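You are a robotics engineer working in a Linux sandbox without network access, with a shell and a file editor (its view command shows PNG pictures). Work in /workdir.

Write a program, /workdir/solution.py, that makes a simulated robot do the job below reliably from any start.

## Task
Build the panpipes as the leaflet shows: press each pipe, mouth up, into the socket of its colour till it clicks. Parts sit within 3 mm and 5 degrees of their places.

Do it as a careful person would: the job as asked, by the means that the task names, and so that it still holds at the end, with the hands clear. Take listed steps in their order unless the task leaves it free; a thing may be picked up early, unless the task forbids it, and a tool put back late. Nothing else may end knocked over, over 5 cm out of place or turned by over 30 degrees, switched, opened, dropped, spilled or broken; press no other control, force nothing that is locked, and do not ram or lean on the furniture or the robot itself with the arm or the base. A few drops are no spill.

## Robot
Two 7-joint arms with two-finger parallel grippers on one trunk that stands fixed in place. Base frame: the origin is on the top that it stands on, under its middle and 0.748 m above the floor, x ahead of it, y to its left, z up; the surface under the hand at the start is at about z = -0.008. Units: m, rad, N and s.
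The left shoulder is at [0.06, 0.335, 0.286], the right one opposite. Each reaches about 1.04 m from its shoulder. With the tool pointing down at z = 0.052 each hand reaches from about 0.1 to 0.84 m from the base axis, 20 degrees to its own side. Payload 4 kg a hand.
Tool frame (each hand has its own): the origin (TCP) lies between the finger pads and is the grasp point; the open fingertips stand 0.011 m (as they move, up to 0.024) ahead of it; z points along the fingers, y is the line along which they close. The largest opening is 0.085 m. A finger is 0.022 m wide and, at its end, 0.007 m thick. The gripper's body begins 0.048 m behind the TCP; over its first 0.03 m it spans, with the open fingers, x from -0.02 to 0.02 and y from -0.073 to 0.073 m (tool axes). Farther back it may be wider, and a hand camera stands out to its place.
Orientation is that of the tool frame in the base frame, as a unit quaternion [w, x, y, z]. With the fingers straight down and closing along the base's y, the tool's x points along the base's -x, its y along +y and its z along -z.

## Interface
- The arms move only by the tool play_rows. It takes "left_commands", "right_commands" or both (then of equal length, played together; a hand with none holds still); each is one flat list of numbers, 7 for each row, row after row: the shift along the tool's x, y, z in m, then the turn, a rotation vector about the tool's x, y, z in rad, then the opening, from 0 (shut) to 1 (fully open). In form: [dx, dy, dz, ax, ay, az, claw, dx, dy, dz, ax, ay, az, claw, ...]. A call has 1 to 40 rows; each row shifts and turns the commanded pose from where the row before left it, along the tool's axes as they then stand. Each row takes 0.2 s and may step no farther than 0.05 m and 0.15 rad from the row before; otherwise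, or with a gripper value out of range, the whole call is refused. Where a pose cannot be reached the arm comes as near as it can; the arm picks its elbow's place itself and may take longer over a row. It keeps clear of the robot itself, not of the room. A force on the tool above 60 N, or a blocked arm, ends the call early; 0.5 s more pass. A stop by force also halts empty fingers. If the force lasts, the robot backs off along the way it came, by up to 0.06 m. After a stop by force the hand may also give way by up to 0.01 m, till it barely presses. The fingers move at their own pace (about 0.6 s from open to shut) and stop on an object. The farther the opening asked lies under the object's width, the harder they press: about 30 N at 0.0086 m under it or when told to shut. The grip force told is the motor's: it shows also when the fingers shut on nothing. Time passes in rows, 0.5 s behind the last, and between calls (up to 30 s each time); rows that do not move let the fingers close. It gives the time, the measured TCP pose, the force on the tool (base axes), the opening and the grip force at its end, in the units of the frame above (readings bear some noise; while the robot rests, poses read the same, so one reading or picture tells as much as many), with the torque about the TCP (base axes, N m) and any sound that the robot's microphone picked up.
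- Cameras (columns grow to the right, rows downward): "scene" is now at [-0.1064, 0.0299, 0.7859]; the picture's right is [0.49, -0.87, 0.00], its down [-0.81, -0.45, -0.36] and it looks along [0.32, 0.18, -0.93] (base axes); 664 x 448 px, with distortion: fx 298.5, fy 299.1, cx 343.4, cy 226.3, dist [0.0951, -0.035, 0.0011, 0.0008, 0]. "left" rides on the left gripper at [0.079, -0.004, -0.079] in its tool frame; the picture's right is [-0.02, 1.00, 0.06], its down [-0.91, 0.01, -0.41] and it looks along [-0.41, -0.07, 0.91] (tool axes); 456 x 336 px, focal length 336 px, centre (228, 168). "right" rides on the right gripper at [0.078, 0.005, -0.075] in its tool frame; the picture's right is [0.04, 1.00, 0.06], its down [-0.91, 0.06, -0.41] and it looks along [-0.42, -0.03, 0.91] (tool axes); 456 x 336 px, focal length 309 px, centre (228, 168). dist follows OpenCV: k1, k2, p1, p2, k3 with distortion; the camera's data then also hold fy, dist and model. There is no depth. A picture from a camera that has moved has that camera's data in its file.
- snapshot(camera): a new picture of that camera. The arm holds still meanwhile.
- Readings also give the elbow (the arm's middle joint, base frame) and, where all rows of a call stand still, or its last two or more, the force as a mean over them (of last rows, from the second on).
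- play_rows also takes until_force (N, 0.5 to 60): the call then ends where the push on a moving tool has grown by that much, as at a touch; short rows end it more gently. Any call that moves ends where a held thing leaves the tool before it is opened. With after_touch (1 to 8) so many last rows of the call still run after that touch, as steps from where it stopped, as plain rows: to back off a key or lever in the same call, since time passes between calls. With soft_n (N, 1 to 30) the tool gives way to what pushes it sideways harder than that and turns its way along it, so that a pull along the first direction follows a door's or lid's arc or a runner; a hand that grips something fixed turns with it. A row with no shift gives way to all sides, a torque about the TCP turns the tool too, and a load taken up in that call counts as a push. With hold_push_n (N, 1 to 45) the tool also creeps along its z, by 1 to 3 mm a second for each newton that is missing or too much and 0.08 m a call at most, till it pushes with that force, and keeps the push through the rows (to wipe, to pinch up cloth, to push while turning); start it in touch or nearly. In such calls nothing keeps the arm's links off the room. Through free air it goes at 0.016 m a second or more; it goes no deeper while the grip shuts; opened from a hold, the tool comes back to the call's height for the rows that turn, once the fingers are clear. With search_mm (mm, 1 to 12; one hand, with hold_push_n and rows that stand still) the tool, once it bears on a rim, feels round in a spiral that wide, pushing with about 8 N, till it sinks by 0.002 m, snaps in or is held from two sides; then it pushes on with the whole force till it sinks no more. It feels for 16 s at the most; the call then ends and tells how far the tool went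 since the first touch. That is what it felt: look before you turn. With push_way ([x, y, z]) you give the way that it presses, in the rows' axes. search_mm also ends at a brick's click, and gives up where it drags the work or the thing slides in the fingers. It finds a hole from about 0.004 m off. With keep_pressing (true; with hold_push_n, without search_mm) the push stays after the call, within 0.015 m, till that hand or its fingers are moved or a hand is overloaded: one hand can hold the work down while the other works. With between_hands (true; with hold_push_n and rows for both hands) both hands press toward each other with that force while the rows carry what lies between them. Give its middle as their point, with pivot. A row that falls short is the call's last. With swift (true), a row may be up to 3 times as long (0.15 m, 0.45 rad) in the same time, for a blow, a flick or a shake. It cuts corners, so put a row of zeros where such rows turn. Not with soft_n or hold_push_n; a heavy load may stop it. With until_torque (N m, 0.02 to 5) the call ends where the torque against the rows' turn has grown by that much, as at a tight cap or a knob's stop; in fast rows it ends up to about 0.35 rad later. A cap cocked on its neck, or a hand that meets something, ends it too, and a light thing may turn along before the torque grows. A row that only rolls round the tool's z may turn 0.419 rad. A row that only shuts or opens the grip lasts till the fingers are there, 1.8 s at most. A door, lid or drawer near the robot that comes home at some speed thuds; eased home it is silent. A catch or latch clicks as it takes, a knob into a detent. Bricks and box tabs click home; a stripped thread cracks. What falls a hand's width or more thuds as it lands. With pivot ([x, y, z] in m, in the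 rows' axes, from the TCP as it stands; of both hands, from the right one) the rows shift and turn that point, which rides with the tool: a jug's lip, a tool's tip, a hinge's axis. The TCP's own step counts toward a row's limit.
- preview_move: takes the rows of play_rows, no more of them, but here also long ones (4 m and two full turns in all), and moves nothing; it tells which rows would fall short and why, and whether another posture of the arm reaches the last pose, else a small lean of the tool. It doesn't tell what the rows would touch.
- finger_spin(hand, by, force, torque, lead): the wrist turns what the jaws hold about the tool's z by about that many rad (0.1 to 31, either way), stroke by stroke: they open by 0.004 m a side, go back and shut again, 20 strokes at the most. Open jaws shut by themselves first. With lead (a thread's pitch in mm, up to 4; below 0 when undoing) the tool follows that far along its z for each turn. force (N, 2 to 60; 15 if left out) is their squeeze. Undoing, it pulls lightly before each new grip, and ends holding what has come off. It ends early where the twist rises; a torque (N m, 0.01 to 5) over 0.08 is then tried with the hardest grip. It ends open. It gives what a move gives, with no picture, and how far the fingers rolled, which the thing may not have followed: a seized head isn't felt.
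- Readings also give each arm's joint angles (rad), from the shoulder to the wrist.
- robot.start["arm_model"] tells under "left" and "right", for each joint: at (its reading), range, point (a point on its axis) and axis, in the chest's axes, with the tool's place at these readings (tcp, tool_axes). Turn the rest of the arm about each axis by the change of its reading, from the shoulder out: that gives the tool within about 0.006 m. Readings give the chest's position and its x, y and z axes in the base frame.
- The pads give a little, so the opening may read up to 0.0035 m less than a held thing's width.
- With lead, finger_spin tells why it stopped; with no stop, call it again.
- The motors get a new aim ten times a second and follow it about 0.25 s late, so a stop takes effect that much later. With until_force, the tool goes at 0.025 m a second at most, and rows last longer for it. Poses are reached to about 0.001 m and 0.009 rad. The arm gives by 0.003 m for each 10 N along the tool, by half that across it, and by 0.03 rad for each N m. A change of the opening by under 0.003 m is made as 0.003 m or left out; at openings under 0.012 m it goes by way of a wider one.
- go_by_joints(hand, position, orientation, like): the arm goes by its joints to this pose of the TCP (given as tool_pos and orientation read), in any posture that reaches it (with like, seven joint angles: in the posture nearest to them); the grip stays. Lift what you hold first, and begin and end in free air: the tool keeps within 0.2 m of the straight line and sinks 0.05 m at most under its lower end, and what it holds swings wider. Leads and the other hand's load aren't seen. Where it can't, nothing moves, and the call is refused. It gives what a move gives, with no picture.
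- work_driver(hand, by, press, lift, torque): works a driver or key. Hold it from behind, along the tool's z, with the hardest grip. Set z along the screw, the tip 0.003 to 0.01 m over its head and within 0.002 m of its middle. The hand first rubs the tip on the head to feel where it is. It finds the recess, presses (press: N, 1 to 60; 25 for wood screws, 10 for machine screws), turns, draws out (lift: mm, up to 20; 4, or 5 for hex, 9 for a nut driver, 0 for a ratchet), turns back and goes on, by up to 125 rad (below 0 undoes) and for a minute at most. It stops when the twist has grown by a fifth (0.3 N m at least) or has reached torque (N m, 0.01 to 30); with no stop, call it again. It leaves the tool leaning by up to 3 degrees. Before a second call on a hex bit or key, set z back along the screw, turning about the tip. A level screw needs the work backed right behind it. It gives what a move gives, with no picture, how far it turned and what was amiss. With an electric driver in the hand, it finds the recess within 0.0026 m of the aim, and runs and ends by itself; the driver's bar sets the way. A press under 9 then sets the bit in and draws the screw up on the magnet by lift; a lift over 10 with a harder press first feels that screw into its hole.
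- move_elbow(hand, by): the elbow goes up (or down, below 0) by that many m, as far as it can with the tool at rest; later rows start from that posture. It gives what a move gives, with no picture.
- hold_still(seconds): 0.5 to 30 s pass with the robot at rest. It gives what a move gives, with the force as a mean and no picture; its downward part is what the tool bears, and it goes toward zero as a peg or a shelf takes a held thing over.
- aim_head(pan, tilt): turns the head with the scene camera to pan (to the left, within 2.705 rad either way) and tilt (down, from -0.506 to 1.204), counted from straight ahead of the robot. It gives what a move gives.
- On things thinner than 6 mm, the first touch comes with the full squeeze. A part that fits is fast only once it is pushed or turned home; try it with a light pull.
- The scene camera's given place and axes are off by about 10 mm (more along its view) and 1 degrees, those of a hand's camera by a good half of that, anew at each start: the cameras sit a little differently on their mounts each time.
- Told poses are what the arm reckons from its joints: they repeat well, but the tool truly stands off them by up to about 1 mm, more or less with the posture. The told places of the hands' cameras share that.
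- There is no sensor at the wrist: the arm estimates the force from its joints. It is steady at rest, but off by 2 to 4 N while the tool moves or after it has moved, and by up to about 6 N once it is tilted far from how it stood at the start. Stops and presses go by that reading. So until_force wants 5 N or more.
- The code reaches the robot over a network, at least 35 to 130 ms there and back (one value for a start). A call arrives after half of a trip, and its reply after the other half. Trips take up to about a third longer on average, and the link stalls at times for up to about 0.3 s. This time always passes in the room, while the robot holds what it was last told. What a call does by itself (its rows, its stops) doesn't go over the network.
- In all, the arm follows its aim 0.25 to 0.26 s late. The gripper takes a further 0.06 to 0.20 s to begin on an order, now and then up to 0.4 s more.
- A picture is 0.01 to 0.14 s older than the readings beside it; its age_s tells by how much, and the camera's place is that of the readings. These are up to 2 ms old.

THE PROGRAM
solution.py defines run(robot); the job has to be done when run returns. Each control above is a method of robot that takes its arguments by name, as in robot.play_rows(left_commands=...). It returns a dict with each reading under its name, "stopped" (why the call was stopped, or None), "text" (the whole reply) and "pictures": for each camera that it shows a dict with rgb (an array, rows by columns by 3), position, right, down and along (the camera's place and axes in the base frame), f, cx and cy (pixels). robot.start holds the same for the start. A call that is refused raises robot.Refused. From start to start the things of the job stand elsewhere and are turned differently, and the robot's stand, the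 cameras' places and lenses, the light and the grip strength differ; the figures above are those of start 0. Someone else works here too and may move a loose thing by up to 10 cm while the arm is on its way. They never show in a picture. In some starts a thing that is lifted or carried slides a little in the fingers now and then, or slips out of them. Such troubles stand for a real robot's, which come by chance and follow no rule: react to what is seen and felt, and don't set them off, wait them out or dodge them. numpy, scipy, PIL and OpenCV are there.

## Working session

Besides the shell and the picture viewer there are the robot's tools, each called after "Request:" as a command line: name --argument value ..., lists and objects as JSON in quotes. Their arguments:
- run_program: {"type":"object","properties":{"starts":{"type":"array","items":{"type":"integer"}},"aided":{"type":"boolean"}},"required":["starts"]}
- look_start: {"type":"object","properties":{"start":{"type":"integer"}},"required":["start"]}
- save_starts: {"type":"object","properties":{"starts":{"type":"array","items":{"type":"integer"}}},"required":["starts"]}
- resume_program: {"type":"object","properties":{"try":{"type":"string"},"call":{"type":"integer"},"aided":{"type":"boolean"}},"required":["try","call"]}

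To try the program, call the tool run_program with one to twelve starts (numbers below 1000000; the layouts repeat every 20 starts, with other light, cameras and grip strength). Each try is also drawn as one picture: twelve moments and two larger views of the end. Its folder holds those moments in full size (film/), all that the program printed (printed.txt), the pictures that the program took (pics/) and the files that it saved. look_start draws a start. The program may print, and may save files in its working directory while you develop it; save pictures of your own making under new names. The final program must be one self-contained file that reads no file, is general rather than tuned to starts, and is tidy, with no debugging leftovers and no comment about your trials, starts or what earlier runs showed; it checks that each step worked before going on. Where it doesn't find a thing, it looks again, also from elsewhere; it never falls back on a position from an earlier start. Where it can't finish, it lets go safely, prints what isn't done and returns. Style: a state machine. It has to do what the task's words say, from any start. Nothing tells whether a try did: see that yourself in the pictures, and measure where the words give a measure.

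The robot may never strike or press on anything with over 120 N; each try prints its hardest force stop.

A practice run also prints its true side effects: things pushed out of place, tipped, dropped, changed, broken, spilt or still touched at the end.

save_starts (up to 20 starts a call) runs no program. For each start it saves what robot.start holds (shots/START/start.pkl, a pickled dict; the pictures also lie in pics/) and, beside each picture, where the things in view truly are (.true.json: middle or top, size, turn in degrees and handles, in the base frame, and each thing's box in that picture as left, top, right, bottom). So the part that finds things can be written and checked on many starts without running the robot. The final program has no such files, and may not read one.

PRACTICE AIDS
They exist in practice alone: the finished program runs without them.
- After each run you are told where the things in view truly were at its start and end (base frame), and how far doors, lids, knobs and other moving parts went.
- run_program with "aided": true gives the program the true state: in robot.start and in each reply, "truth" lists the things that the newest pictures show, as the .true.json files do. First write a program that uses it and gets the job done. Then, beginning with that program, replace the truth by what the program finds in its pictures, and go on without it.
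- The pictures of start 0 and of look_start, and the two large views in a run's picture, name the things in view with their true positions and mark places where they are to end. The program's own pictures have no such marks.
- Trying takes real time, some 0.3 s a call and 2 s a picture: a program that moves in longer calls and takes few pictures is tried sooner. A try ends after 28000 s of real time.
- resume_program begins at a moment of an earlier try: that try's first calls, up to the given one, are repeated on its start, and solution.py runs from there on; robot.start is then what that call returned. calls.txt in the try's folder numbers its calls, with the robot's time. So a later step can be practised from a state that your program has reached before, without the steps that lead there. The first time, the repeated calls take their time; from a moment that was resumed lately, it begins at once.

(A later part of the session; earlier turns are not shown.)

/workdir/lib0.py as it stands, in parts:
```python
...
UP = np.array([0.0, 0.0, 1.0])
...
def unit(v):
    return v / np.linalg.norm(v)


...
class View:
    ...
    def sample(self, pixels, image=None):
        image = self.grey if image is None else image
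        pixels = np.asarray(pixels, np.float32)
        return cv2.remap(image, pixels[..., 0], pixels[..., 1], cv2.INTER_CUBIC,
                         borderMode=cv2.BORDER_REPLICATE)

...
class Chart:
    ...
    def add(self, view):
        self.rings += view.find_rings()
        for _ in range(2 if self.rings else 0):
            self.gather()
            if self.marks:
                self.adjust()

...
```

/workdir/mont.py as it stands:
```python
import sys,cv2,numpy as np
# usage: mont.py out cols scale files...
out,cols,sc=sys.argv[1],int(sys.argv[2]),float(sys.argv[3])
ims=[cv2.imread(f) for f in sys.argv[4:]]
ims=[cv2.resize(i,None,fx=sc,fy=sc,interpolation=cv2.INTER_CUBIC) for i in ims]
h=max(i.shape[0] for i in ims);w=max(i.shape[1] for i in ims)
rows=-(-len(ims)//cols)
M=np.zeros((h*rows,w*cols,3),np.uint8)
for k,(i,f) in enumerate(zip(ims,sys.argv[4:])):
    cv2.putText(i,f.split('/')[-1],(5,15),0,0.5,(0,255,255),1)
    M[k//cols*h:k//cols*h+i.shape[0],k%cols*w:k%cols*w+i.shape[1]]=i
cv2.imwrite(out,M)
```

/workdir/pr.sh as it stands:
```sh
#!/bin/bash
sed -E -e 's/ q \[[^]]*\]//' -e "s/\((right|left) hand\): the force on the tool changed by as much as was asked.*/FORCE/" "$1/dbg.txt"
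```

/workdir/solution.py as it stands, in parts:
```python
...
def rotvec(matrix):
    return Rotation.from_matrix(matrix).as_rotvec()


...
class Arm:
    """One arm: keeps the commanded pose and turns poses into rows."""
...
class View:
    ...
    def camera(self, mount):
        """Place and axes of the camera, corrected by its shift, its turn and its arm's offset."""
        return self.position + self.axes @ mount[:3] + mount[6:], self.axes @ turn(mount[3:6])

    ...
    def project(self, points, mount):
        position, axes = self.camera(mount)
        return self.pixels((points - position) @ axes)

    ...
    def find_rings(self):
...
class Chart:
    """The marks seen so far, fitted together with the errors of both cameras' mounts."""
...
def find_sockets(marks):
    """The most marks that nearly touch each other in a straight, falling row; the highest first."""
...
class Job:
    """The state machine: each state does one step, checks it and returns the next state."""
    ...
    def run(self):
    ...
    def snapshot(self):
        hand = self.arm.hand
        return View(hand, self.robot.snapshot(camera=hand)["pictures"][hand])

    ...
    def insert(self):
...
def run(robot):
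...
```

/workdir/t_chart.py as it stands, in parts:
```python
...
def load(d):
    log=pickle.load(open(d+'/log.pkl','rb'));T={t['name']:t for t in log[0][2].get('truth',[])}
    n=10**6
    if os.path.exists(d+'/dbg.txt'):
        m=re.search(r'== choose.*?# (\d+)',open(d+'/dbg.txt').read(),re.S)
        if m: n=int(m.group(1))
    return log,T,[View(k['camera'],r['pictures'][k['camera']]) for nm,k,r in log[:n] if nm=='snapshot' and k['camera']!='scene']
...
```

```bash
cd /workdir && for sc in 4:green 6:purple 12:blue 5:green; do s=${sc%:*}; c=${sc#*:}; echo START $s; ./pr.sh runs/011_start$s | sed -n "/== approach $c/,/== finish/p" | cut -c1-270; done; cat runs/011_start11/dbg.txt | tail -12 | cut -c1-220; grep -B3 -A3 "== grasp green" runs/011_start5/dbg.txt; grep -h "TRUTH carry" runs/011*/dbg.txt | sed -E 's/.*tilt/tilt/;s/home.*//' | head -50
```

```text
START 4
== approach green
 # 167 211.7 play r [0.2363, -0.0234, 0.3619] F [-0.3, -0.1, -1.4] T [-0.07, -0.09, 0.06] w 0.0296 0.2 el -0.318  
 # 168 214.8 go_b r [0.34, -0.3207, 0.4466] F [1.0, 0.4, -0.7] T [-0.16, 0.18, -0.11] w 0.0296 0.0 el -0.335  
 # 170 217.3 play l [0.28, 0.2259, 0.1843] F [-0.7, 2.0, 1.0] T [-0.35, -0.27, 0.16] w 0.0319 0.1 el 0.334  
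 # 172 snap left
== grasp green
 # 173 219.1 play l [0.2805, 0.2264, 0.172] F [-0.6, 1.6, 1.1] T [-0.17, 0.02, 0.18] w 0.0319 0.1 el 0.333  
 # 174 223.6 play l [0.2804, 0.2266, 0.1339] F [-0.2, 2.9, 2.4] T [-0.54, 0.07, 0.18] w 0.0319 0.0 el 0.326 {'until_force': 8} 
 # 175 224.8 play l [0.2804, 0.2266, 0.134] F [-0.3, 3.0, 2.5] T [-0.54, 0.06, 0.17] w 0.0179 65.9 el 0.326  
 # 176 snap left
TRUTH grasp green [0.281, 0.227, 0.074] tilt 0 [0.006, 0.141] in hand [ 0.5 -0.8 60. ] believed [ 0.6  0.  60.7] len 135.0/135.0 home [ 0.2317 -0.0033  0.1979]
== carry green
 # 177 226.4 play l [0.2797, 0.2265, 0.1845] F [-0.4, 1.8, -1.8] T [-0.23, -0.07, 0.04] w 0.0179 65.3 el 0.334  
 # 179 229.3 play l [0.2384, 0.0352, 0.3436] F [0.5, 3.9, -0.1] T [-0.49, 0.14, -0.01] w 0.0 51.3 el 0.315  ['heard: thud', 'stopped in row 12 (left hand): the held thing left the tool; the commanded pose is now the measured one']
== finish green
START 6
== approach purple
 # 102 106.7 play r [0.2487, 0.2223, 0.1488] F [0.7, 0.2, -0.5] T [-0.06, 0.09, 0.04] w 0.0287 0.1 el -0.046  
 # 104 snap right
== grasp purple
 # 105 108.4 play r [0.2488, 0.2222, 0.1365] F [1.3, -0.6, -0.6] T [0.05, 0.1, 0.05] w 0.0287 0.0 el -0.042  
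 # 106 112.8 play r [0.249, 0.2216, 0.0987] F [-0.4, 0.1, -0.1] T [0.02, -0.07, -0.04] w 0.0287 0.1 el -0.030 {'until_force': 8} 
 # 107 114.0 play r [0.249, 0.2216, 0.0985] F [-0.5, 0.2, 0.0] T [0.01, -0.08, -0.03] w 0.0152 48.7 el -0.030  
 # 108 snap right
TRUTH grasp purple [0.248, 0.222, 0.059] tilt 0 [0.012, 0.107] in hand [-1.1  0.4 39.5] believed [-1.1  0.  39.6] len 94.8/95.0 home [ 0.2166 -0.0519  0.1955]
== carry purple
 # 109 115.5 play r [0.2485, 0.2219, 0.1463] F [0.1, 0.6, -1.0] T [-0.1, -0.11, -0.07] w 0.0 38.9 el -0.045  ['stopped in row 5 (right hand): the held thing left the tool; the commanded pose is now the measured one']
== finish purple
START 12
== approach blue
 # 119 143.6 play r [0.1818, 0.1949, 0.1635] F [-0.2, 0.4, -1.4] T [-0.01, 0.13, 0.19] w 0.0317 0.0 el -0.054  
 # 121 snap right
== grasp blue
 # 122 145.6 play r [0.1811, 0.1954, 0.1516] F [0.8, -1.1, -2.0] T [0.17, 0.28, 0.36] w 0.0317 0.1 el -0.050  
 # 123 150.2 play r [0.1815, 0.1957, 0.1131] F [0.4, 0.8, -1.6] T [-0.05, 0.22, 0.16] w 0.0317 0.0 el -0.035 {'until_force': 8} 
 # 124 151.4 play r [0.1813, 0.1954, 0.113] F [0.3, 0.2, -1.5] T [-0.08, 0.31, 0.14] w 0.0168 41.9 el -0.035  
 # 125 snap right
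TRUTH grasp blue [0.181, 0.196, 0.066] tilt 0 [0.01, 0.122] in hand [-0.6 -0.3 47. ] believed [-0.4  0.  48.9] len 112.8/112.0 home [ 0.1249 -0.0619  0.2068]
== carry blue
 # 126 153.1 play r [0.1813, 0.1955, 0.1637] F [-1.2, -0.9, -4.0] T [0.31, -0.02, 0.05] w 0.0168 41.5 el -0.055  
 # 128 156.3 play r [0.16, 0.0957, 0.3297] F [0.7, 0.3, -3.9] T [0.01, 0.39, 0.09] w 0.0 33.6 el -0.198  ['heard: thud', 'stopped in row 13 (right hand): the held thing left the tool; the commanded pose is now the measured one']
== finish blue
START 5
== approach green
 # 174 219.5 play r [0.156, 0.2097, 0.1846] F [0.5, -0.3, 1.1] T [0.05, -0.08, -0.04] w 0.0316 0.1 el -0.081  
 # 176 snap right
== grasp green
 # 177 221.2 play r [0.1561, 0.2097, 0.172] F [-1.2, -2.2, 0.7] T [0.32, -0.33, 0.12] w 0.0316 0.1 el -0.077  
== finish green
 # 150 171.0 play r [0.2369, 0.0157, 0.1817] F [-1.8, -3.0, 14.3] T [-0.2, 0.11, 0.17] w 0.0153 84.5 el -0.191 q [0.94, 0.44, -0.29, 1.77, 0.2, 1.09, 0.33]  
 # 151 171.8 play r [0.2369, 0.0155, 0.1817] F [-2.0, -2.2, 16.4] T [-0.16, 0.11, 0.17] w 0.0153 84.6 el -0.192 q [0.94, 0.44, -0.29, 1.77, 0.2, 1.09, 0.33]  
 # 152 172.6 play r [0.2369, 0.0155, 0.1816] F [-2.4, -2.6, 20.2] T [-0.23, 0.14, 0.17] w 0.0153 84.8 el -0.192 q [0.94, 0.44, -0.29, 1.77, 0.2, 1.09, 0.33]  
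 # 153 173.3 play r [0.237, 0.0156, 0.1816] F [-2.8, -3.5, 24.5] T [-0.27, 0.17, 0.14] w 0.0153 84.1 el -0.192 q [0.94, 0.44, -0.29, 1.77, 0.2, 1.09, 0.33]  
 # 154 174.1 play r [0.2369, 0.0153, 0.1807] F [-1.0, -3.0, 26.8] T [-0.43, 0.25, 0.18] w 0.0153 84.8 el -0.192 q [0.94, 0.44, -0.29, 1.77, 0.2, 1.08, 0.33]  ['heard: snap']
 # 155 175.2 play r [0.2369, 0.015, 0.1808] F [-0.3, 0.0, -1.7] T [0.1, 0.0, 0.17] w 0.0153 84.1 el -0.192 q [0.94, 0.43, -0.29, 1.78, 0.2, 1.08, 0.33]  
== release blue
 # 156 176.2 play r [0.2367, 0.0161, 0.1804] F [-1.8, 1.7, -2.4] T [-0.15, -0.2, 0.21] w 0.0276 0.1 el -0.192 q [0.94, 0.44, -0.29, 1.77, 0.2, 1.08, 0.33]  
 # 157 177.6 play r [0.2363, 0.0156, 0.2412] F [0.3, 0.5, -0.9] T [0.09, 0.15, -0.22] w 0.0276 0.1 el -0.217 q [0.92, 0.36, -0.3, 1.67, 0.17, 1.26, 0.36]  
== finish blue
 # 158 178.7 play r [0.2366, 0.0154, 0.3597] F [0.2, 1.9, -1.5] T [-0.22, -0.1, -0.31] w 0.0276 0.1 el -0.242 q [0.91, 0.28, -0.32, 1.38, 0.14, 1.61, 0.41]  
 # 159 181.8 go_b r [0.34, -0.3201, 0.4462] F [-0.8, 0.4, 0.2] T [-0.04, -0.13, -0.21] w 0.0276 0.0 el -0.337 q [0.04, -0.07, 0.0, 1.48, 0.0, 1.73, 0.77]  
== approach green
 # 174 219.5 play r [0.156, 0.2097, 0.1846] F [0.5, -0.3, 1.1] T [0.05, -0.08, -0.04] w 0.0316 0.1 el -0.081 q [1.23, 0.69, -0.31, 1.3, 0.21, 1.19, -2.07]  
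 # 176 snap right
== grasp green
 # 177 221.2 play r [0.1561, 0.2097, 0.172] F [-1.2, -2.2, 0.7] T [0.32, -0.33, 0.12] w 0.0316 0.1 el -0.077 q [1.23, 0.7, -0.3, 1.32, 0.21, 1.15, -2.07]  
== finish green
 # 178 222.9 play r [0.1561, 0.2081, 0.3609] F [-0.7, 0.0, 2.8] T [-0.12, -0.01, -0.04] w 0.0316 0.1 el -0.103 q [1.27, 0.61, -0.29, 0.86, 0.17, 1.69, -2.01]  
tilt 1 [0.139, 0.236] in hand [-12.   -0.3  44. ] believed [-12.3   0.   44.7] len 96.8/97.0 
tilt 0 [0.132, 0.224] in hand [10.3  0.3 42.9] believed [10.4  0.  42.2] len 91.2/92.0 
tilt 0 [0.125, 0.227] in hand [ 3.6  0.4 47.3] believed [ 3.8  0.  46.3] len 101.4/102.0 
tilt 0 [0.148, 0.25] in hand [18.8  0.1 41.5] believed [19.1  0.  42. ] len 101.7/101.0 
tilt 1 [0.137, 0.23] in hand [ 7.1 -0.2 44.1] believed [ 7.5  0.  43.1] len 92.2/93.0 
tilt 0 [0.128, 0.231] in hand [-5.5  0.7 47.8] believed [-5.1  0.  46.8] len 102.5/103.0 
tilt 0 [0.137, 0.233] in hand [-3.  -0.1 43.1] believed [-3.3  0.  43.1] len 95.6/96.0 
tilt 0 [0.146, 0.249] in hand [-8.   0.  47.4] believed [-9.3  0.  48.1] len 103.1/103.0 
tilt 0 [0.136, 0.251] in hand [ 1.5 -0.1 51.3] believed [ 1.2  0.  50.8] len 114.4/114.0 
tilt 0 [0.122, 0.249] in hand [ 0.3  0.3 56.6] believed [-0.4  0.  56.7] len 127.2/127.0 
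tilt 0 [0.108, 0.249] in hand [ 0.5  0.1 63.4] believed [-0.   0.  64.3] len 141.4/141.0 
tilt 0 [0.101, 0.25] in hand [ 0.4  0.2 67.8] believed [ 0.2  0.  68.1] len 149.3/149.0 
tilt 0 [0.082, 0.249] in hand [ 0.7  0.5 75.8] believed [ 1.   0.  76.6] len 166.3/166.0 
tilt 0 [0.065, 0.251] in hand [ 0.4  0.5 86.1] believed [ 0.7  0.  86.5] len 185.6/185.0 
tilt 0 [0.143, 0.241] in hand [ 0.4  0.2 41.4] believed [-0.3  0.  42.2] len 98.3/98.0 
tilt 0 [0.129, 0.238] in hand [ 0.3 -0.8 49.7] believed [-0.3  0.  47.8] len 109.0/109.0 
tilt 0 [0.12, 0.242] in hand [-0.2 -1.2 52.9] believed [-1.1  0.  53.3] len 121.2/121.0 
tilt 1 [0.146, 0.245] in hand [-8.9  0.5 44.2] believed [-8.2  0.  45.8] len 98.1/99.0 
tilt 0 [0.135, 0.244] in hand [ 0.2 -0.4 45.2] believed [ 1.   0.  46.4] len 108.9/109.0 
tilt 1 [0.12, 0.242] in hand [-1.1  0.1 51.9] believed [-1.3  0.  53. ] len 121.1/122.0 
tilt 0 [0.148, 0.247] in hand [ 7.   0.6 47.6] believed [ 7.7  0.  46.9] len 99.2/99.0 
tilt 0 [0.133, 0.244] in hand [ 0.2  0.6 50.3] believed [ 0.1  0.  48.5] len 110.1/110.0 
tilt 0 [0.123, 0.246] in hand [-0.7  1.  55.7] believed [-0.8  0.  55. ] len 122.5/123.0 
tilt 0 [0.128, 0.219] in hand [ 6.9  0.5 42.2] believed [ 7.2  0.  41.6] len 90.9/91.0 
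tilt 0 [0.121, 0.222] in hand [-0.3  0.3 43. ] believed [-0.1  0.  43.5] len 100.9/101.0 
tilt 0 [0.108, 0.221] in hand [ 5.7 -0.  50.2] believed [ 4.4  0.  50.6] len 112.3/113.0 
tilt 0 [0.095, 0.221] in hand [ 1.2  0.3 56.5] believed [ 0.3  0.  56.7] len 124.9/125.0 
tilt 0 [0.087, 0.219] in hand [-0.1  0.1 58.8] believed [-0.2  0.  58.3] len 131.8/132.0 
tilt 0 [0.072, 0.22] in hand [-0.2  0.5 67.4] believed [ 0.7  0.  66.6] len 146.7/147.0 
tilt 0 [0.129, 0.221] in hand [ 0.8  0.3 39.5] believed [-0.3  0.  39.1] len 91.2/91.0 
```

View /workdir/runs/011_start4/film.png

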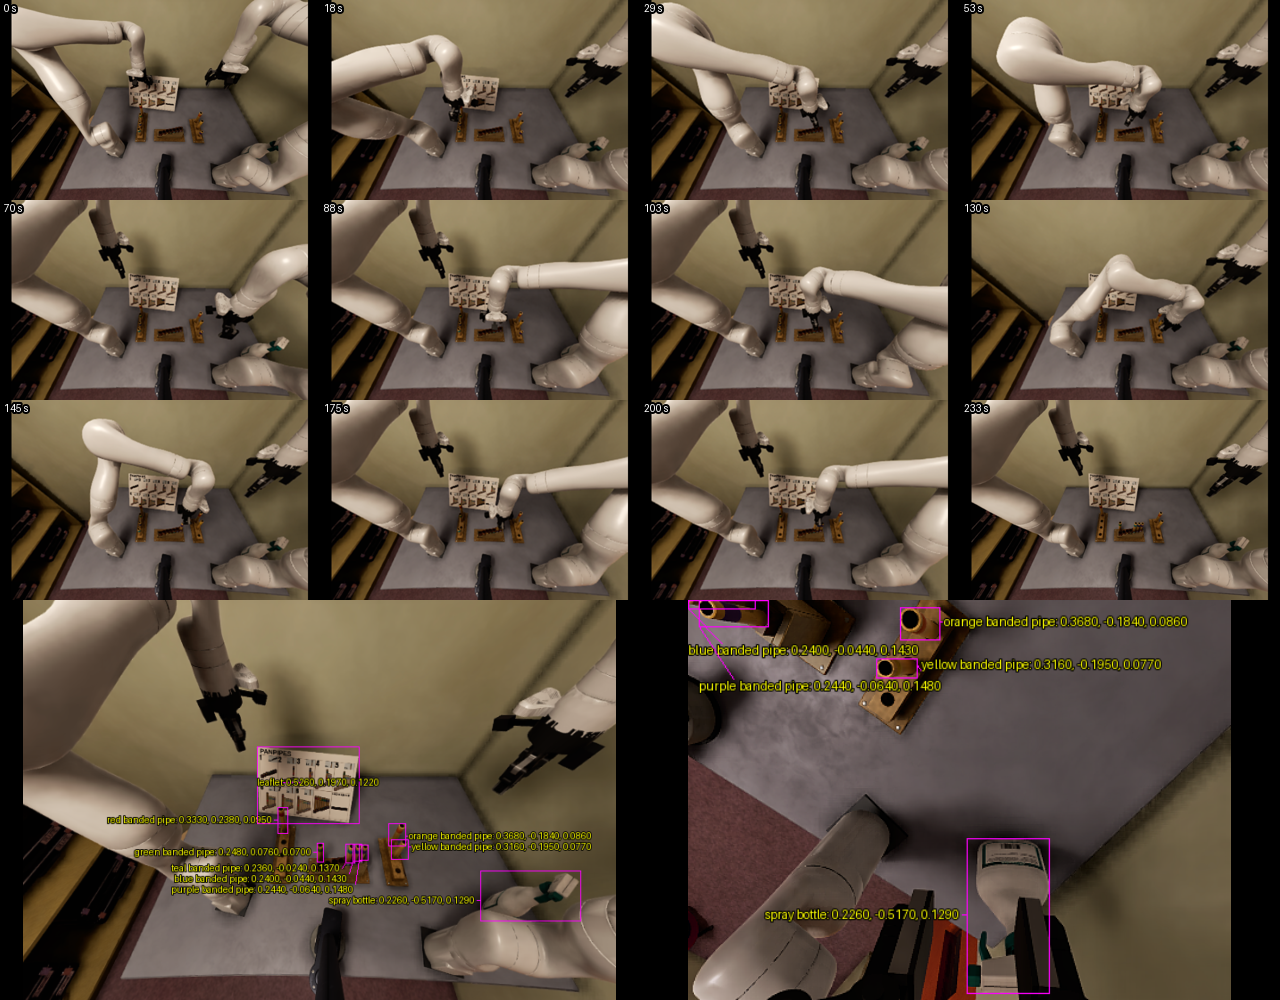

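View /workdir/runs/011_start12/film.png

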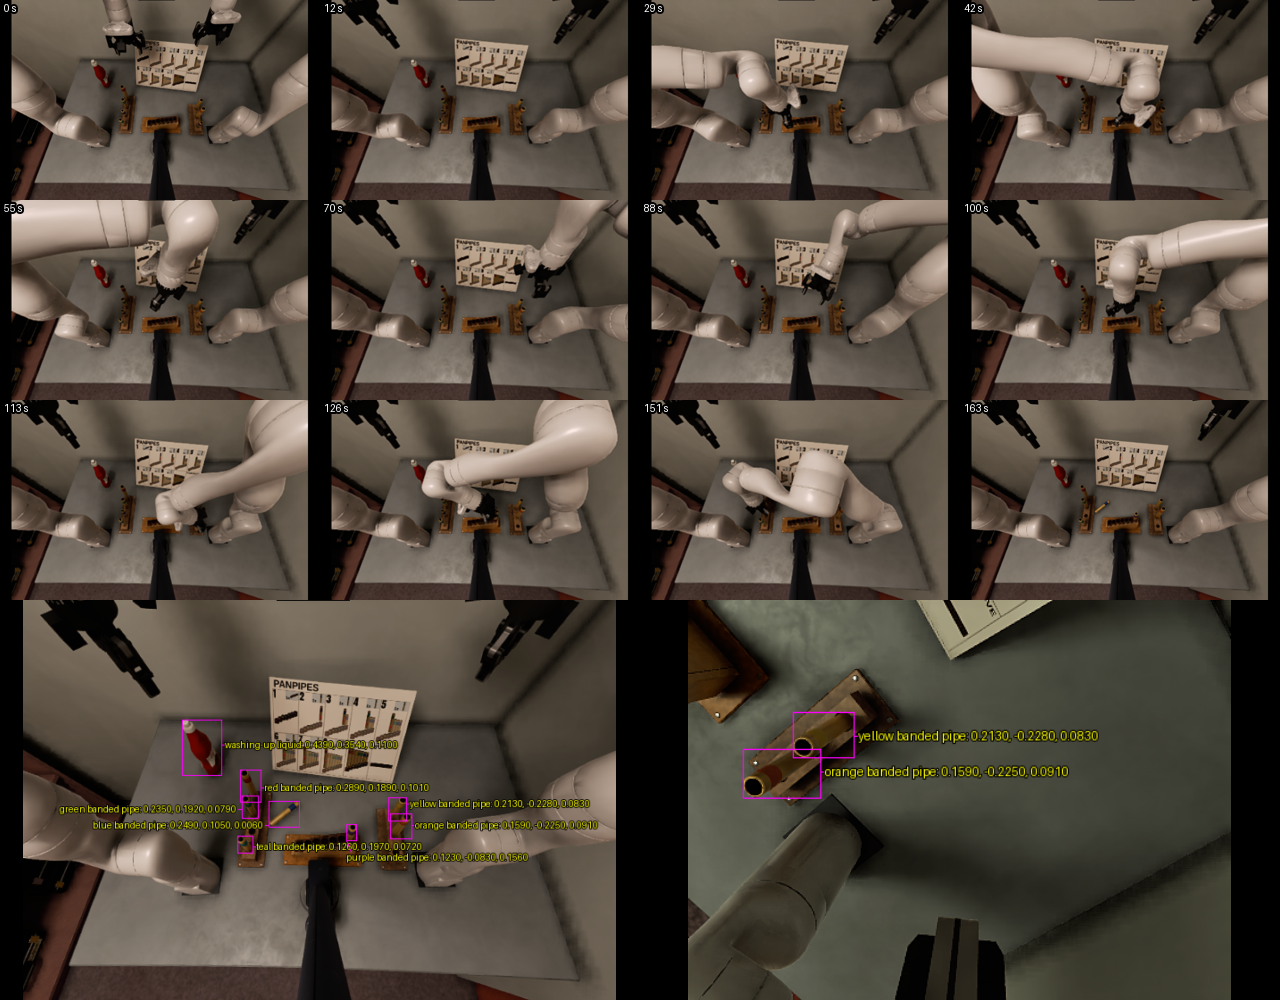

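```bash
cd /workdir && cat > replay.py <<'E'
"""Replays a logged run through its own solution.py (replies from the log)."""
import pickle,sys,importlib.util,numpy as np
class Done(BaseException): pass
class Fake:
    class Refused(Exception): pass
    def __init__(s,log,hook=None): s.log=log; s.start=log[0][2]; s.n=0; s.hook=hook
    def __getattr__(s,name):
        def g(**k):
            s.n+=1
            if s.n>=len(s.log): raise Done
            assert s.log[s.n][0]==name,(s.n,name,s.log[s.n][0])
            return s.log[s.n][2]
        return g
def module(d):
    sp=importlib.util.spec_from_file_location('sol',d+'/solution.py'); m=importlib.util.module_from_spec(sp); sp.loader.exec_module(m); return m
E
cat > /tmp/a.py <<'E'
import sys; sys.path.insert(0,'/workdir')
from replay import *
np.set_printoptions(suppress=True,linewidth=200)
for d in sys.argv[1:]:
    m=module(d); r=Fake(pickle.load(open(d+'/log.pkl','rb'))); print(d)
    o=m.Arm.is_at
    def is_at(s,p,R,within=0.004):
        n,N=s.pose; e=m.rotvec(N.T@R)
        if np.linalg.norm(e)>0.012 or np.linalg.norm(n-p)>0.002: print(r.n,s.hand,((p-n)*1e3).round(1),e.round(3))
        return o(s,p,R,within)
    m.Arm.is_at=is_at
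    oc=m.Chart.confirm
    def confirm(s,mark,view):
        rings=view.find_rings(); px=view.project(mark.at,s.mounts[view.hand]); h=view.camera(s.mounts[view.hand])[0][2]-mark.at[2]
        print(r.n,'confirm',px.round(),'r',round(mark.radius*1e3,1),[(g.pixel.round(),round(g.spread*h*1e3,1),round(g.support,2)) for g in rings if np.linalg.norm(g.pixel-px)<25])
        return oc(s,mark,view)
    m.Chart.confirm=confirm
    op=m.pair_up
    def pair_up(marks):
        x=op(marks); print('pair',len(marks),len(m.find_sockets(marks)),len(x),j.chart.doubt)
        if not x: print([(k.at.round(3).tolist(),len(k.rings)) for k in marks])
        return x
    m.pair_up=pair_up
    j=m.Job(r)
    class T:
        truth={}
        def p(*a): pass
    for n in m.TRUTH_AFTER:
        def w(f):
            def g():
                x=f(); r.snapshot(); return x
            return g
        setattr(j,n,w(getattr(j,n)))
    try: j.run()
    except Done: pass
E
export OMP_NUM_THREADS=1; (python /tmp/a.py runs/011_start{5,11,3} > /tmp/o1 2>&1 &  python /tmp/a.py runs/011_start{7,8,13} > /tmp/o2 2>&1; wait); cat /tmp/o1 /tmp/o2 | sed 's/np.float64//g'
```

```text
runs/011_start5
pair 14 7 7 {'left': (0.003655572853276279), 'right': (0.003484080858596854)}
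106 confirm [225. 229.] r 5.0 [(array([225., 229.]), (5.4), (1.0))]
131 confirm [233. 221.] r 4.8 [(array([237., 221.]), (5.9), (1.0))]
unconfirmed blue
151 right [0.5 0.2 2.4] [-0.    -0.004 -0.002]
153 confirm [241. 227.] r 5.4 [(array([239., 226.]), (6.4), (1.0))]
unconfirmed teal
154 right [ 0.9 -0.   2.6] [-0.002 -0.004 -0.002]
158 right [ 1.6 -0.9  2.6] [ 0.    -0.004  0.   ]
160 right [ 2.1 -0.1  2.9] [-0.003  0.003  0.002]
162 right [ 0.9 -0.3  2.2] [-0.003  0.003  0.002]
163 right [ 0.8 -0.2  2.6] [-0.003  0.003  0.002]
171 right [ 0.9 -0.6  2.8] [-0.003 -0.     0.   ]
174 right [ 2.  -0.7  2.9] [ 0.004  0.001 -0.   ]
176 confirm [236. 222.] r 5.7 [(array([239., 222.]), (6.8), (1.0))]
unconfirmed green
177 right [ 1.9 -0.7  3.5] [ 0.004  0.001 -0.   ]
g: the right hand did not arrive (None)
Not pressed home: green, yellow, orange, red
runs/011_start11
pair 14 7 7 {'left': (0.0035655730285321496), 'right': (0.0034487829573053197)}
105 confirm [235. 199.] r 5.0 [(array([235., 199.]), (5.4), (0.94))]
128 right [-0.  -1.7 -1.4] [0.001 0.003 0.003]
131 right [-0.  -2.2 -1.4] [0.001 0.    0.003]
Traceback (most recent call last):
  File "/tmp/a.py", line 34, in <module>
    try: j.run()
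         ~~~~~^^
  File "/workdir/runs/011_start11/solution.py", line 598, in run
    state = state()
  File "/workdir/runs/011_start11/solution.py", line 704, in approach
    arm.travel(hover)
    ~~~~~~~~~~^^^^^^^
  File "/workdir/runs/011_start11/solution.py", line 209, in travel
    self.repose(*pose)
    ~~~~~~~~~~~^^^^^^^
  File "/workdir/runs/011_start11/solution.py", line 191, in repose
    self.reply = self.robot.go_by_joints(hand=self.hand, position=position.tolist(),
                 ~~~~~~~~~~~~~~~~~~~~~~~^^^^^^^^^^^^^^^^^^^^^^^^^^^^^^^^^^^^^^^^^^^^
  File "/workdir/replay.py", line 11, in g
    assert s.log[s.n][0]==name,(s.n,name,s.log[s.n][0])
           ^^^^^^^^^^^^^^^^^^^
AssertionError: (132, 'go_by_joints', 'preview_move')
runs/011_start7
pair 13 7 0 {'left': (0.0035321209574542714), 'right': (0.003440486758305168)}
[([0.233, 0.129, 0.048], 11), ([0.323, 0.277, 0.121], 4), ([0.216, 0.273, 0.134], 4), ([0.269, 0.275, 0.147], 3), ([0.235, 0.081, 0.083], 16), ([0.239, -0.005, 0.127], 20), ([0.234, -0.146, 0.11], 6), ([0.287, -0.144, 0.171], 5), ([0.341, -0.142, 0.155], 5), ([0.234, 0.105, 0.066], 12), ([0.237, 0.037, 0.104], 17), ([0.236, 0.059, 0.09], 16), ([0.238, 0.016, 0.116], 18)]
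looking again
pair 14 7 7 {'left': (0.0033648713207560963), 'right': (0.0033067480341037723)}
221 confirm [238. 219.] r 4.9 [(array([238., 219.]), (5.6), (1.0))]
226 right [ 2.1 -0.9 -1.1] [-0.001 -0.002 -0.002]
Traceback (most recent call last):
  File "/tmp/a.py", line 34, in <module>
    try: j.run()
         ~~~~~^^
  File "/workdir/runs/011_start7/solution.py", line 598, in run
    state = state()
  File "/workdir/runs/011_start7/solution.py", line 704, in approach
    arm.travel(hover)
    ~~~~~~~~~~^^^^^^^
  File "/workdir/runs/011_start7/solution.py", line 209, in travel
    self.repose(*pose)
    ~~~~~~~~~~~^^^^^^^
  File "/workdir/runs/011_start7/solution.py", line 191, in repose
    self.reply = self.robot.go_by_joints(hand=self.hand, position=position.tolist(),
                 ~~~~~~~~~~~~~~~~~~~~~~~^^^^^^^^^^^^^^^^^^^^^^^^^^^^^^^^^^^^^^^^^^^^
  File "/workdir/replay.py", line 11, in g
    assert s.log[s.n][0]==name,(s.n,name,s.log[s.n][0])
           ^^^^^^^^^^^^^^^^^^^
AssertionError: (247, 'go_by_joints', 'preview_move')
```

```bash
cd /workdir && for s in 8 11 12; do echo $s; grep -E "el -0\.(39|4)" runs/011_start$s/dbg.txt | sed -E 's/ F .* el/ el/' | cut -c1-150| head -8; done; grep -B2 -A2 -E "el 0\.(4[5-9]|5)" runs/011_start13/dbg.txt | sed -E 's/ F .* el/ el/' | cut -c1-250| head -20; echo; grep -h -c go_b runs/011*/dbg.txt | tr '\n' ' '; grep -h preview runs/011*/dbg.txt | sed -E 's/[0-9.]+//g' | cut -c1-170 | sort | uniq -c | sort -rn | head -20; grep -A3 "== approach" runs/011_start11/dbg.txt | cut -c1-260
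```

```text
8
 # 80 86.5 play r [0.2853, 0.0125, 0.2403] el -0.403 q [-0.25, 0.67, -1.25, 1.86, 0.06, 0.89, 1.32]  
 # 196 203.6 play r [0.2848, 0.0121, 0.2399] el -0.415 q [-0.27, 0.74, -1.35, 1.85, 0.18, 0.91, 1.19]  
11
 # 80 88.4 play r [0.2786, 0.0038, 0.2401] el -0.411 q [-0.28, 0.68, -1.29, 1.87, 0.08, 0.9, 1.31]  
12
 # 133 151.2 play l [0.1779, 0.1419, 0.2398] el 0.390 q [0.44, -0.3, -0.38, 2.33, -0.2, 0.91, 0.32]  
 # 134 snap left
 # 137 155.4 play l [0.2283, 0.1854, 0.2398] el 0.506 q [1.83, -0.47, 1.49, 2.27, -0.14, 1.03, 1.83]  
 # 138 snap left
 # 141 159.5 play l [0.1777, 0.1216, 0.2401] el 0.387 q [2.14, -0.19, 0.95, 2.19, 0.18, 1.07, 1.93]  

5 6 4 10 5 10 7 6 4 12 14 5      10  #  preview right hand would fall short: row ,  (row : the arm would meet the other arm; short by  m and  rad; no clear posture reaches the last pose from here; it does w
      2  #  preview right hand would fall short: row ,  (row : joint  at its end ( is at the shoulder); short by  m and  rad; another posture of the arm reaches the last pose)
      2  #  preview left hand would fall short: row  (row : the arm would meet the other arm; short by  m and  rad; another posture of the arm reaches the last pose)
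      1  #  preview right hand would fall short: row ,  (row : the arm would meet the robot's body; short by  m and  rad; no clear posture reaches the last pose from here; it doe
      1  #  preview right hand would fall short: row ,  (row : the arm would meet the other arm; short by  m and  rad; another posture of the arm reaches the last pose)
      1  #  preview right hand would fall short: row ,  (row : the arm is stretched; short by  m and  rad; another posture of the arm reaches the last pose)
      1  #  preview right hand would fall short: row ,  (row : joint ,  at its end ( is at the shoulder); short by  m and  rad; another posture of the arm reaches the last pose)
      1  #  preview left hand would fall short: row ,  (row : the arm would meet the robot's body; short by  m and  rad; no clear posture reaches the last pose from here; it does
      1  #  preview left hand would fall short: row ,  (row : the arm would meet the other arm; short by  m and  rad; another posture of the arm reaches the last pose)
== approach purple
 # 103 116.5 play r [0.2388, -0.1483, 0.1449] F [-0.1, 0.3, -2.4] T [-0.16, -0.11, -0.05] w 0.0288 0.1 el -0.232 q [1.01, 0.29, -0.24, 2.26, 0.53, 0.89, 0.62]  
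 # 105 snap right
== grasp purple
--
== approach blue
 # 130 preview right hand would fall short: row 6, 7 (row 6: the arm would meet the other arm; short by 0.037 m and 0.297 rad; no clear posture reaches the last pose from here; it does with the tool turned by [0.227
 # 131 145.9 play r [0.2377, 0.0018, 0.3614] F [0.4, 0.4, -1.0] T [-0.03, 0.06, -0.23] w 0.03 0.0 el -0.182 q [1.08, 0.42, -0.22, 1.23, 0.23, 1.86, 0.38]  
 # 132 go_by_joints REFUSED it found no way there; nothing moved
```

```bash
cd /workdir && python - <<'E'
import glob
fs=[]
for s in range(2,14):
    f=sorted(glob.glob(f'runs/011_start{s}/pics/*_left.png')); fs.append(f[3])
import subprocess; subprocess.run(['python','mont.py','/tmp/m.png','4','1.0']+fs)
E
```

```text
(no output)
```

View /tmp/m.png

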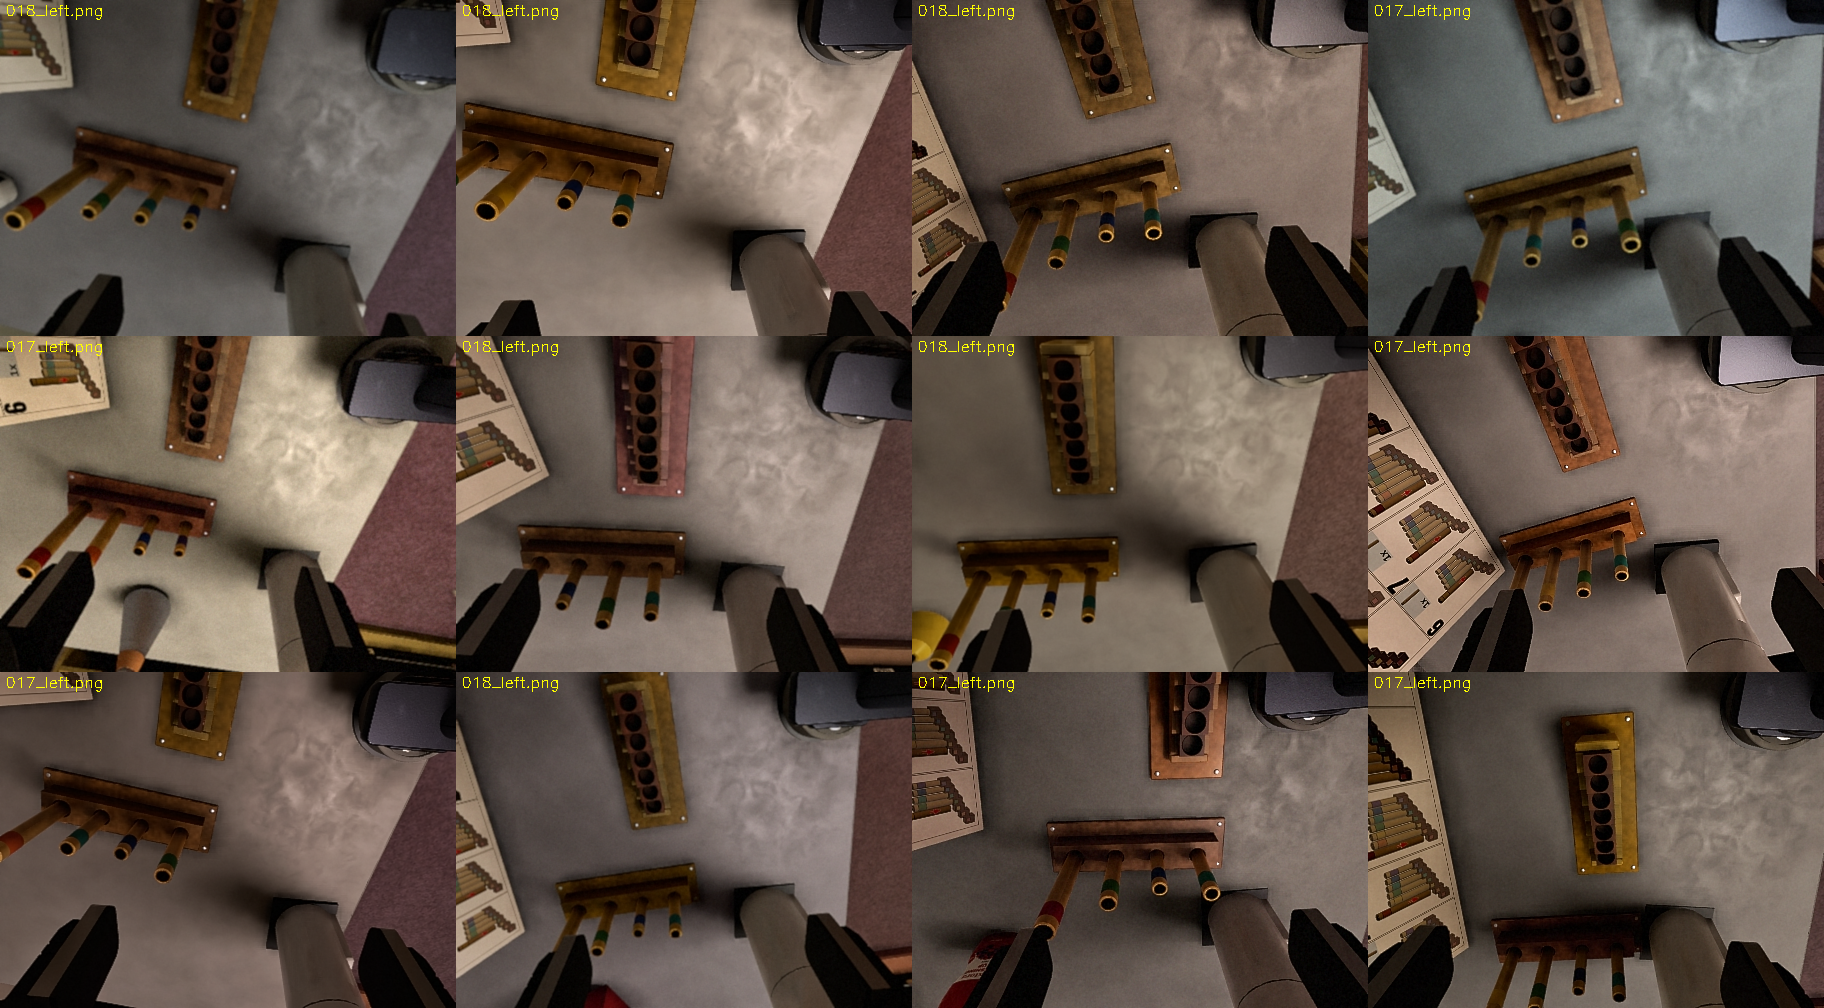

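```bash
cd /workdir && python - <<'E'
import pickle,glob,numpy as np
P=np.array([[*s['left_tool_pos'],*s['right_tool_pos']] for s in [pickle.load(open(f,'rb')) for f in glob.glob('shots/*/start.pkl')]])
print(P.min(0),P.max(0))
E
cat > ortho.py <<'E'
import sys
sys.argv=[sys.argv[0]]+sys.argv[1:]
from t_chart import *
d=sys.argv[1]
log,T,V=load(d);c=Chart()
for v in V: c.add(v)
P=pair_up(c.marks); u=unit((P[0].socket.at-P[-1].socket.at)*[1,1,0]); f=np.cross(UP,u); o=(P[0].socket.at+P[-1].socket.at)/2*[1,1,0]
foot=np.mean([p.mouth.at[2]-p.length for p in P]); print('foot',foot,'L',P[-1].length)
for p in P: print(p.colour,'mouth',((p.mouth.at-o)@np.array([u,f]).T*1e3).round(),'socket',((p.socket.at-o)@np.array([u,f]).T*1e3).round())
ims=[]
for i,z in ((2,foot-0.006),(4,foot+0.035),(4,foot-0.006),(5,foot-0.006)):
    v=V[i]; a,b=np.meshgrid(np.arange(-0.3,0.3,0.0005),np.arange(0.22,-0.1,-0.0005))
    im=v.sample(v.project(o+a[...,None]*u+b[...,None]*f+UP*z,c.mounts[v.hand]),v.rgb)
    im=np.clip(255*(np.maximum(im,0)/255)**0.6,0,255).astype(np.uint8)[...,::-1].copy()
    im[::20,::20]=(0,255,0); im[40::100,::4]=(0,255,255); im[::4,::100]=(0,255,255)
    ims.append(im)
cv2.imwrite('/tmp/m.png',np.vstack([np.hstack([ims[0][:,:800],ims[1][:,400:]]),np.hstack([ims[3][:,200:1000],ims[2][:,400:]])]))
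E
python ortho.py runs/011_start4
```

```text
[ 0.3058 -0.0597  0.2962  0.324  -0.5138  0.2776] [0.4781 0.576  0.412  0.478  0.066  0.402 ]
foot 0.005734334336366813 L 0.17687487849900596
purple mouth [209. -10.] socket [66.  0.]
blue mouth [-211.   42.] socket [46.  0.]
teal mouth [-211.  -11.] socket [25.  0.]
green mouth [-211.   95.] socket [4. 0.]
yellow mouth [209.  43.] socket [-19.  -0.]
orange mouth [209.  96.] socket [-42.  -0.]
red mouth [-211.  148.] socket [-66.   0.]
```

View /tmp/m.png

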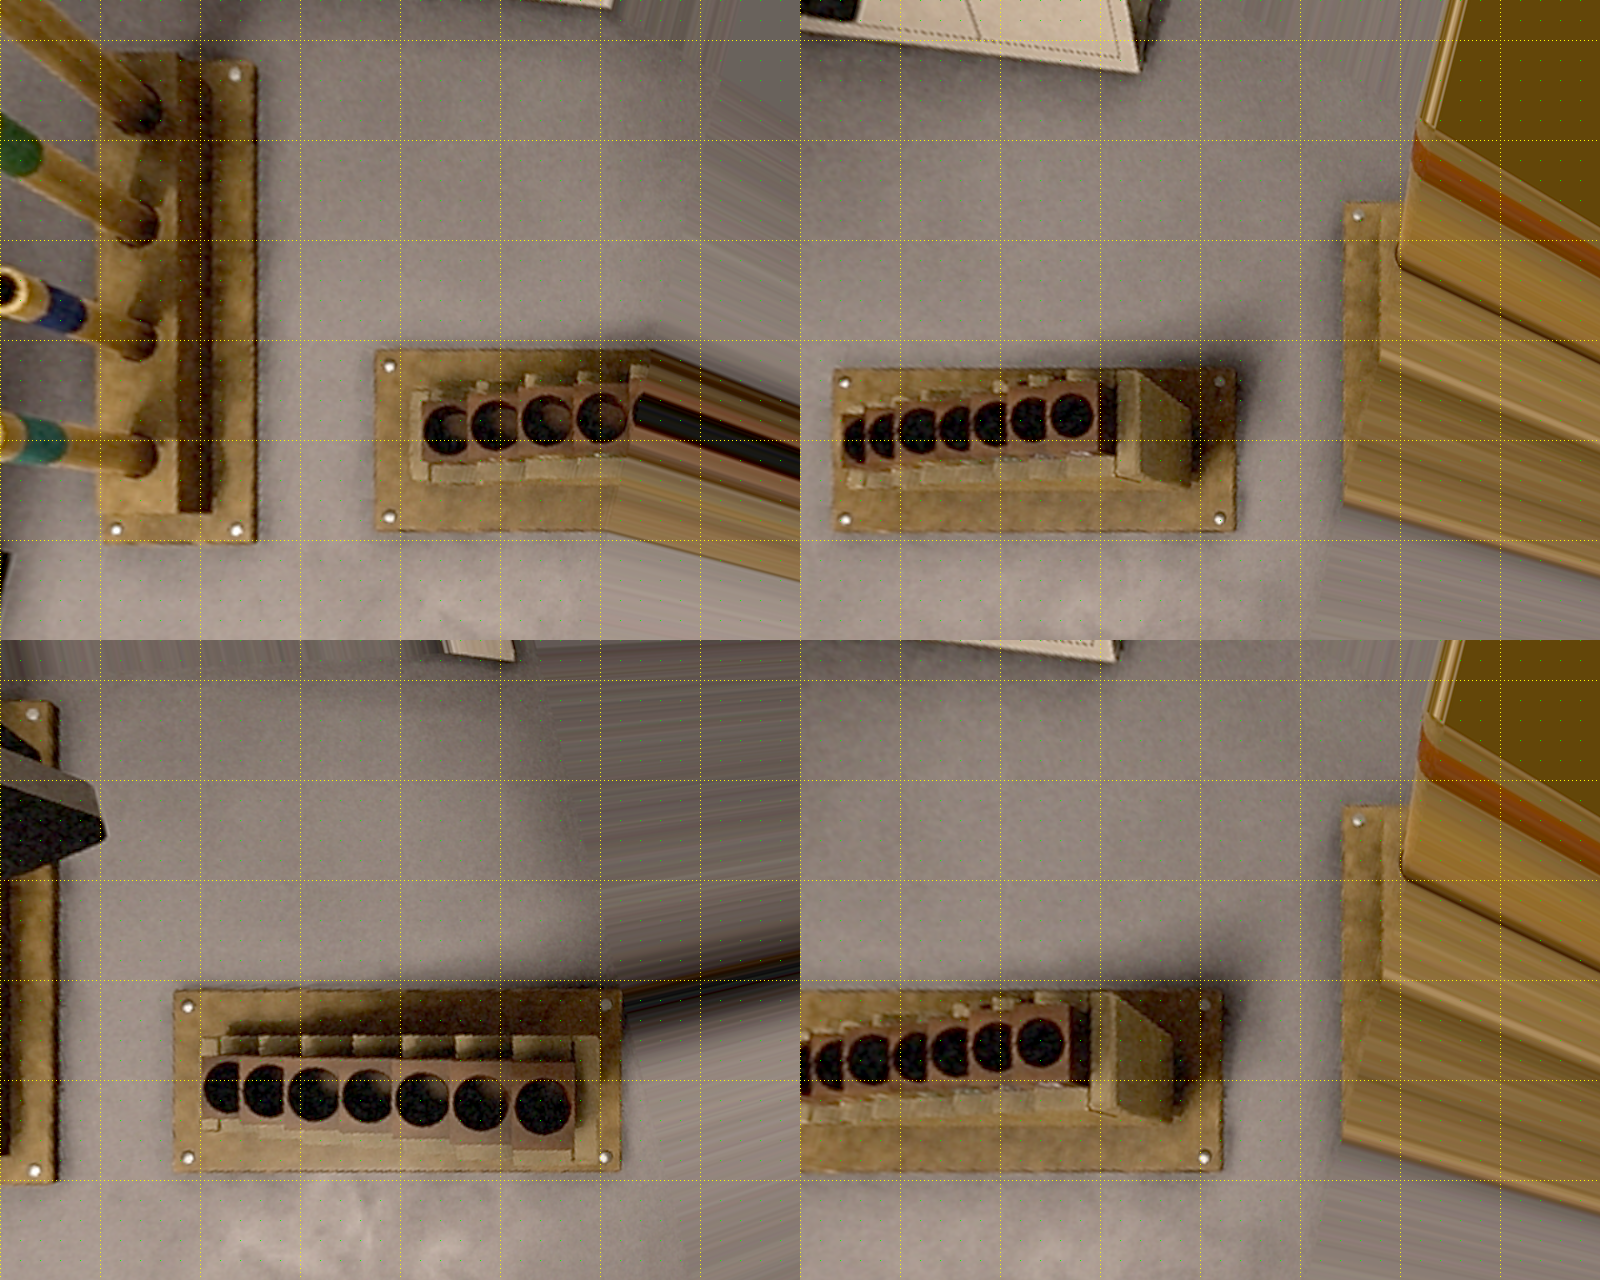

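```bash
cd /workdir && ls src && sed -n 60,175p src/10_arm.py
```

```text
00_head.py
10_arm.py
20_rings.py
30_chart.py
40_plan.py
50_job.py
60_run.py
dbg.py
x_collect.py
x_phys.py
x_phys2.py
    def posture(self, position, axes):
        """Joint angles for a pose, with the elbow up."""
        points, spindles = np.array(self.model["point"]), np.array(self.model["axis"])
        elbow = self.joints_at(position, axes)[1]

        def misses(angles):
            spin, shift = np.eye(3), self.chest
            for joint, change in enumerate(angles - self.model["at"]):
                if joint == 3:
                    elbow_miss = spin @ points[3] + shift - elbow
                step = turn(unit(spindles[joint]) * change)
                spin, shift = spin @ step, shift + spin @ (points[joint] - step @ points[joint])
            tool = spin @ np.array(self.model["tool_axes"]).T
            return np.concatenate([spin @ self.model["tcp"] + shift - position, 0.2 * (tool - axes).ravel(),
                                   0.3 * elbow_miss, 0.03 * angles[[2, 4]]])

        seeds = ([swing, 0.2, 0, 1.6, 0, 1.2, roll] for swing in (-0.8, 0.8) for roll in (-1.5, 1.5))
        return wrap(min((least_squares(misses, seed, max_nfev=25) for seed in seeds), key=lambda fit: fit.cost).x)

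    def sight(self, target, side, lean, distance):
        """The pose from which the hand's camera looks at the target."""
        axes = tool_axes(side, lean)
        return target - axes @ (self.eye + distance * self.gaze), axes

    def rows(self, path, step=0.04, turn_step=0.14):
        position, axes = self.aim
        rows = []
        for next_position, next_axes in path:
            shift, spin = next_position - position, rotvec(axes.T @ next_axes)
            count = int(max(1, np.ceil(np.linalg.norm(shift) / step), np.ceil(np.linalg.norm(spin) / turn_step)))
            for i in range(count):
                local = shift @ axes @ turn(spin * i / count) / count
                rows.append([*local, *spin / count, self.opening / FULL_OPENING])
            position, axes = next_position, next_axes
        return rows

    def commands(self, rows):
        return {f"{self.hand}_commands": [float(value) for row in rows for value in row]}

    def play(self, rows, **options):
        """Plays rows; tells whether all of them ran."""
        for first in range(0, len(rows), 40):
            self.reply = self.robot.play_rows(**self.commands(rows[first:first + 40]), **options)
            if self.reply["stopped"]:
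                self.aim = self.pose
                return False
            for row in rows[first:first + 40]:
                self.aim = self.aim[0] + self.aim[1] @ row[:3], self.aim[1] @ turn(row[3:6])
        return True

    def reaches(self, path):
        rows = self.rows(path, step=0.2, turn_step=0.6)
        return "fall short" not in self.robot.preview_move(**self.commands(rows))["text"]

    def is_at(self, position, axes, within=0.004):
        now, now_axes = self.pose
        return np.linalg.norm(now - position) < within and np.linalg.norm(rotvec(now_axes.T @ axes)) < 8 * within

    def follow(self, path, **steps):
        """Moves through free air and checks that the hand arrived."""
        if not (self.play(self.rows(path, **steps)) and self.is_at(*path[-1])):
            self.aim = self.pose
            raise Trouble(f"the {self.hand} hand did not arrive ({self.reply['stopped']})")

    def sweep(self, start, end):
        """A straight path that turns about the vertical the way the last joint allows."""
        bearings = [heading(self.joints_at(*pose)[0] - self.shoulder) for pose in (start, end)]
        wanted = self.twist(*end) - self.twist(*start) + bearings[1] - bearings[0]
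        swing = wanted + wrap(heading(end[1][:, 1]) - heading(start[1][:, 1]) - wanted)
        tip = rotvec((turn(UP * swing) @ start[1]).T @ end[1])
        shares = np.linspace(0, 1, int(abs(swing) / 0.5) + 2)[1:]
        return [(start[0] + (end[0] - start[0]) * s, turn(UP * swing * s) @ start[1] @ turn(tip * s)) for s in shares]

    def rise(self, height):
        position, axes = self.aim
        if position[2] < height - 0.002:
            self.follow([(np.append(position[:2], height), axes)])

    def repose(self, position, axes):
        """Goes by the joints, high over the top, to a pose with the elbow up."""
        self.rise(FREE_Z)
        position = np.append(position[:2], max(position[2], FREE_Z))
        quaternion = np.roll(Rotation.from_matrix(axes).as_quat(), 1)
        try:
            self.reply = self.robot.go_by_joints(hand=self.hand, position=position.tolist(),
                                                 orientation=quaternion.tolist(),
                                                 like=self.posture(position, axes).tolist())
        except self.robot.Refused as refusal:
            raise Trouble(f"the {self.hand} arm finds no way: {refusal}") from refusal
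        self.aim = position, axes
        if self.reply["stopped"] or not self.is_at(position, axes):
            self.aim = self.pose
            raise Trouble(f"the {self.hand} hand did not arrive ({self.reply['stopped']})")

    def arch(self, start, end, over):
        """A path up to the height `over`, across, and down."""
        raised = [(np.append(position[:2], max(position[2], over)), axes) for position, axes in (start, end)]
        return [raised[0]] + self.sweep(*raised) + [end]

    def travel(self, pose, over=CLEAR_Z):
        path = self.arch(self.aim, pose, over)
        if not self.reaches(path):
            self.repose(*pose)
            path = path[-1:]
            if not self.reaches(path):
                raise Trouble(f"the {self.hand} arm does not reach")
        self.follow(path)

    def feel(self, shift, force=6.0):
        """Moves slowly till the hand meets something; tells whether it did."""
        start, axes = self.aim
        before = self.pose[0]
        if self.play(self.rows([(start + shift, axes)], step=0.002), until_force=force):
            return False
        self.aim = start + unit(shift) * ((self.pose[0] - before) @ unit(shift)), axes
        return True
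```

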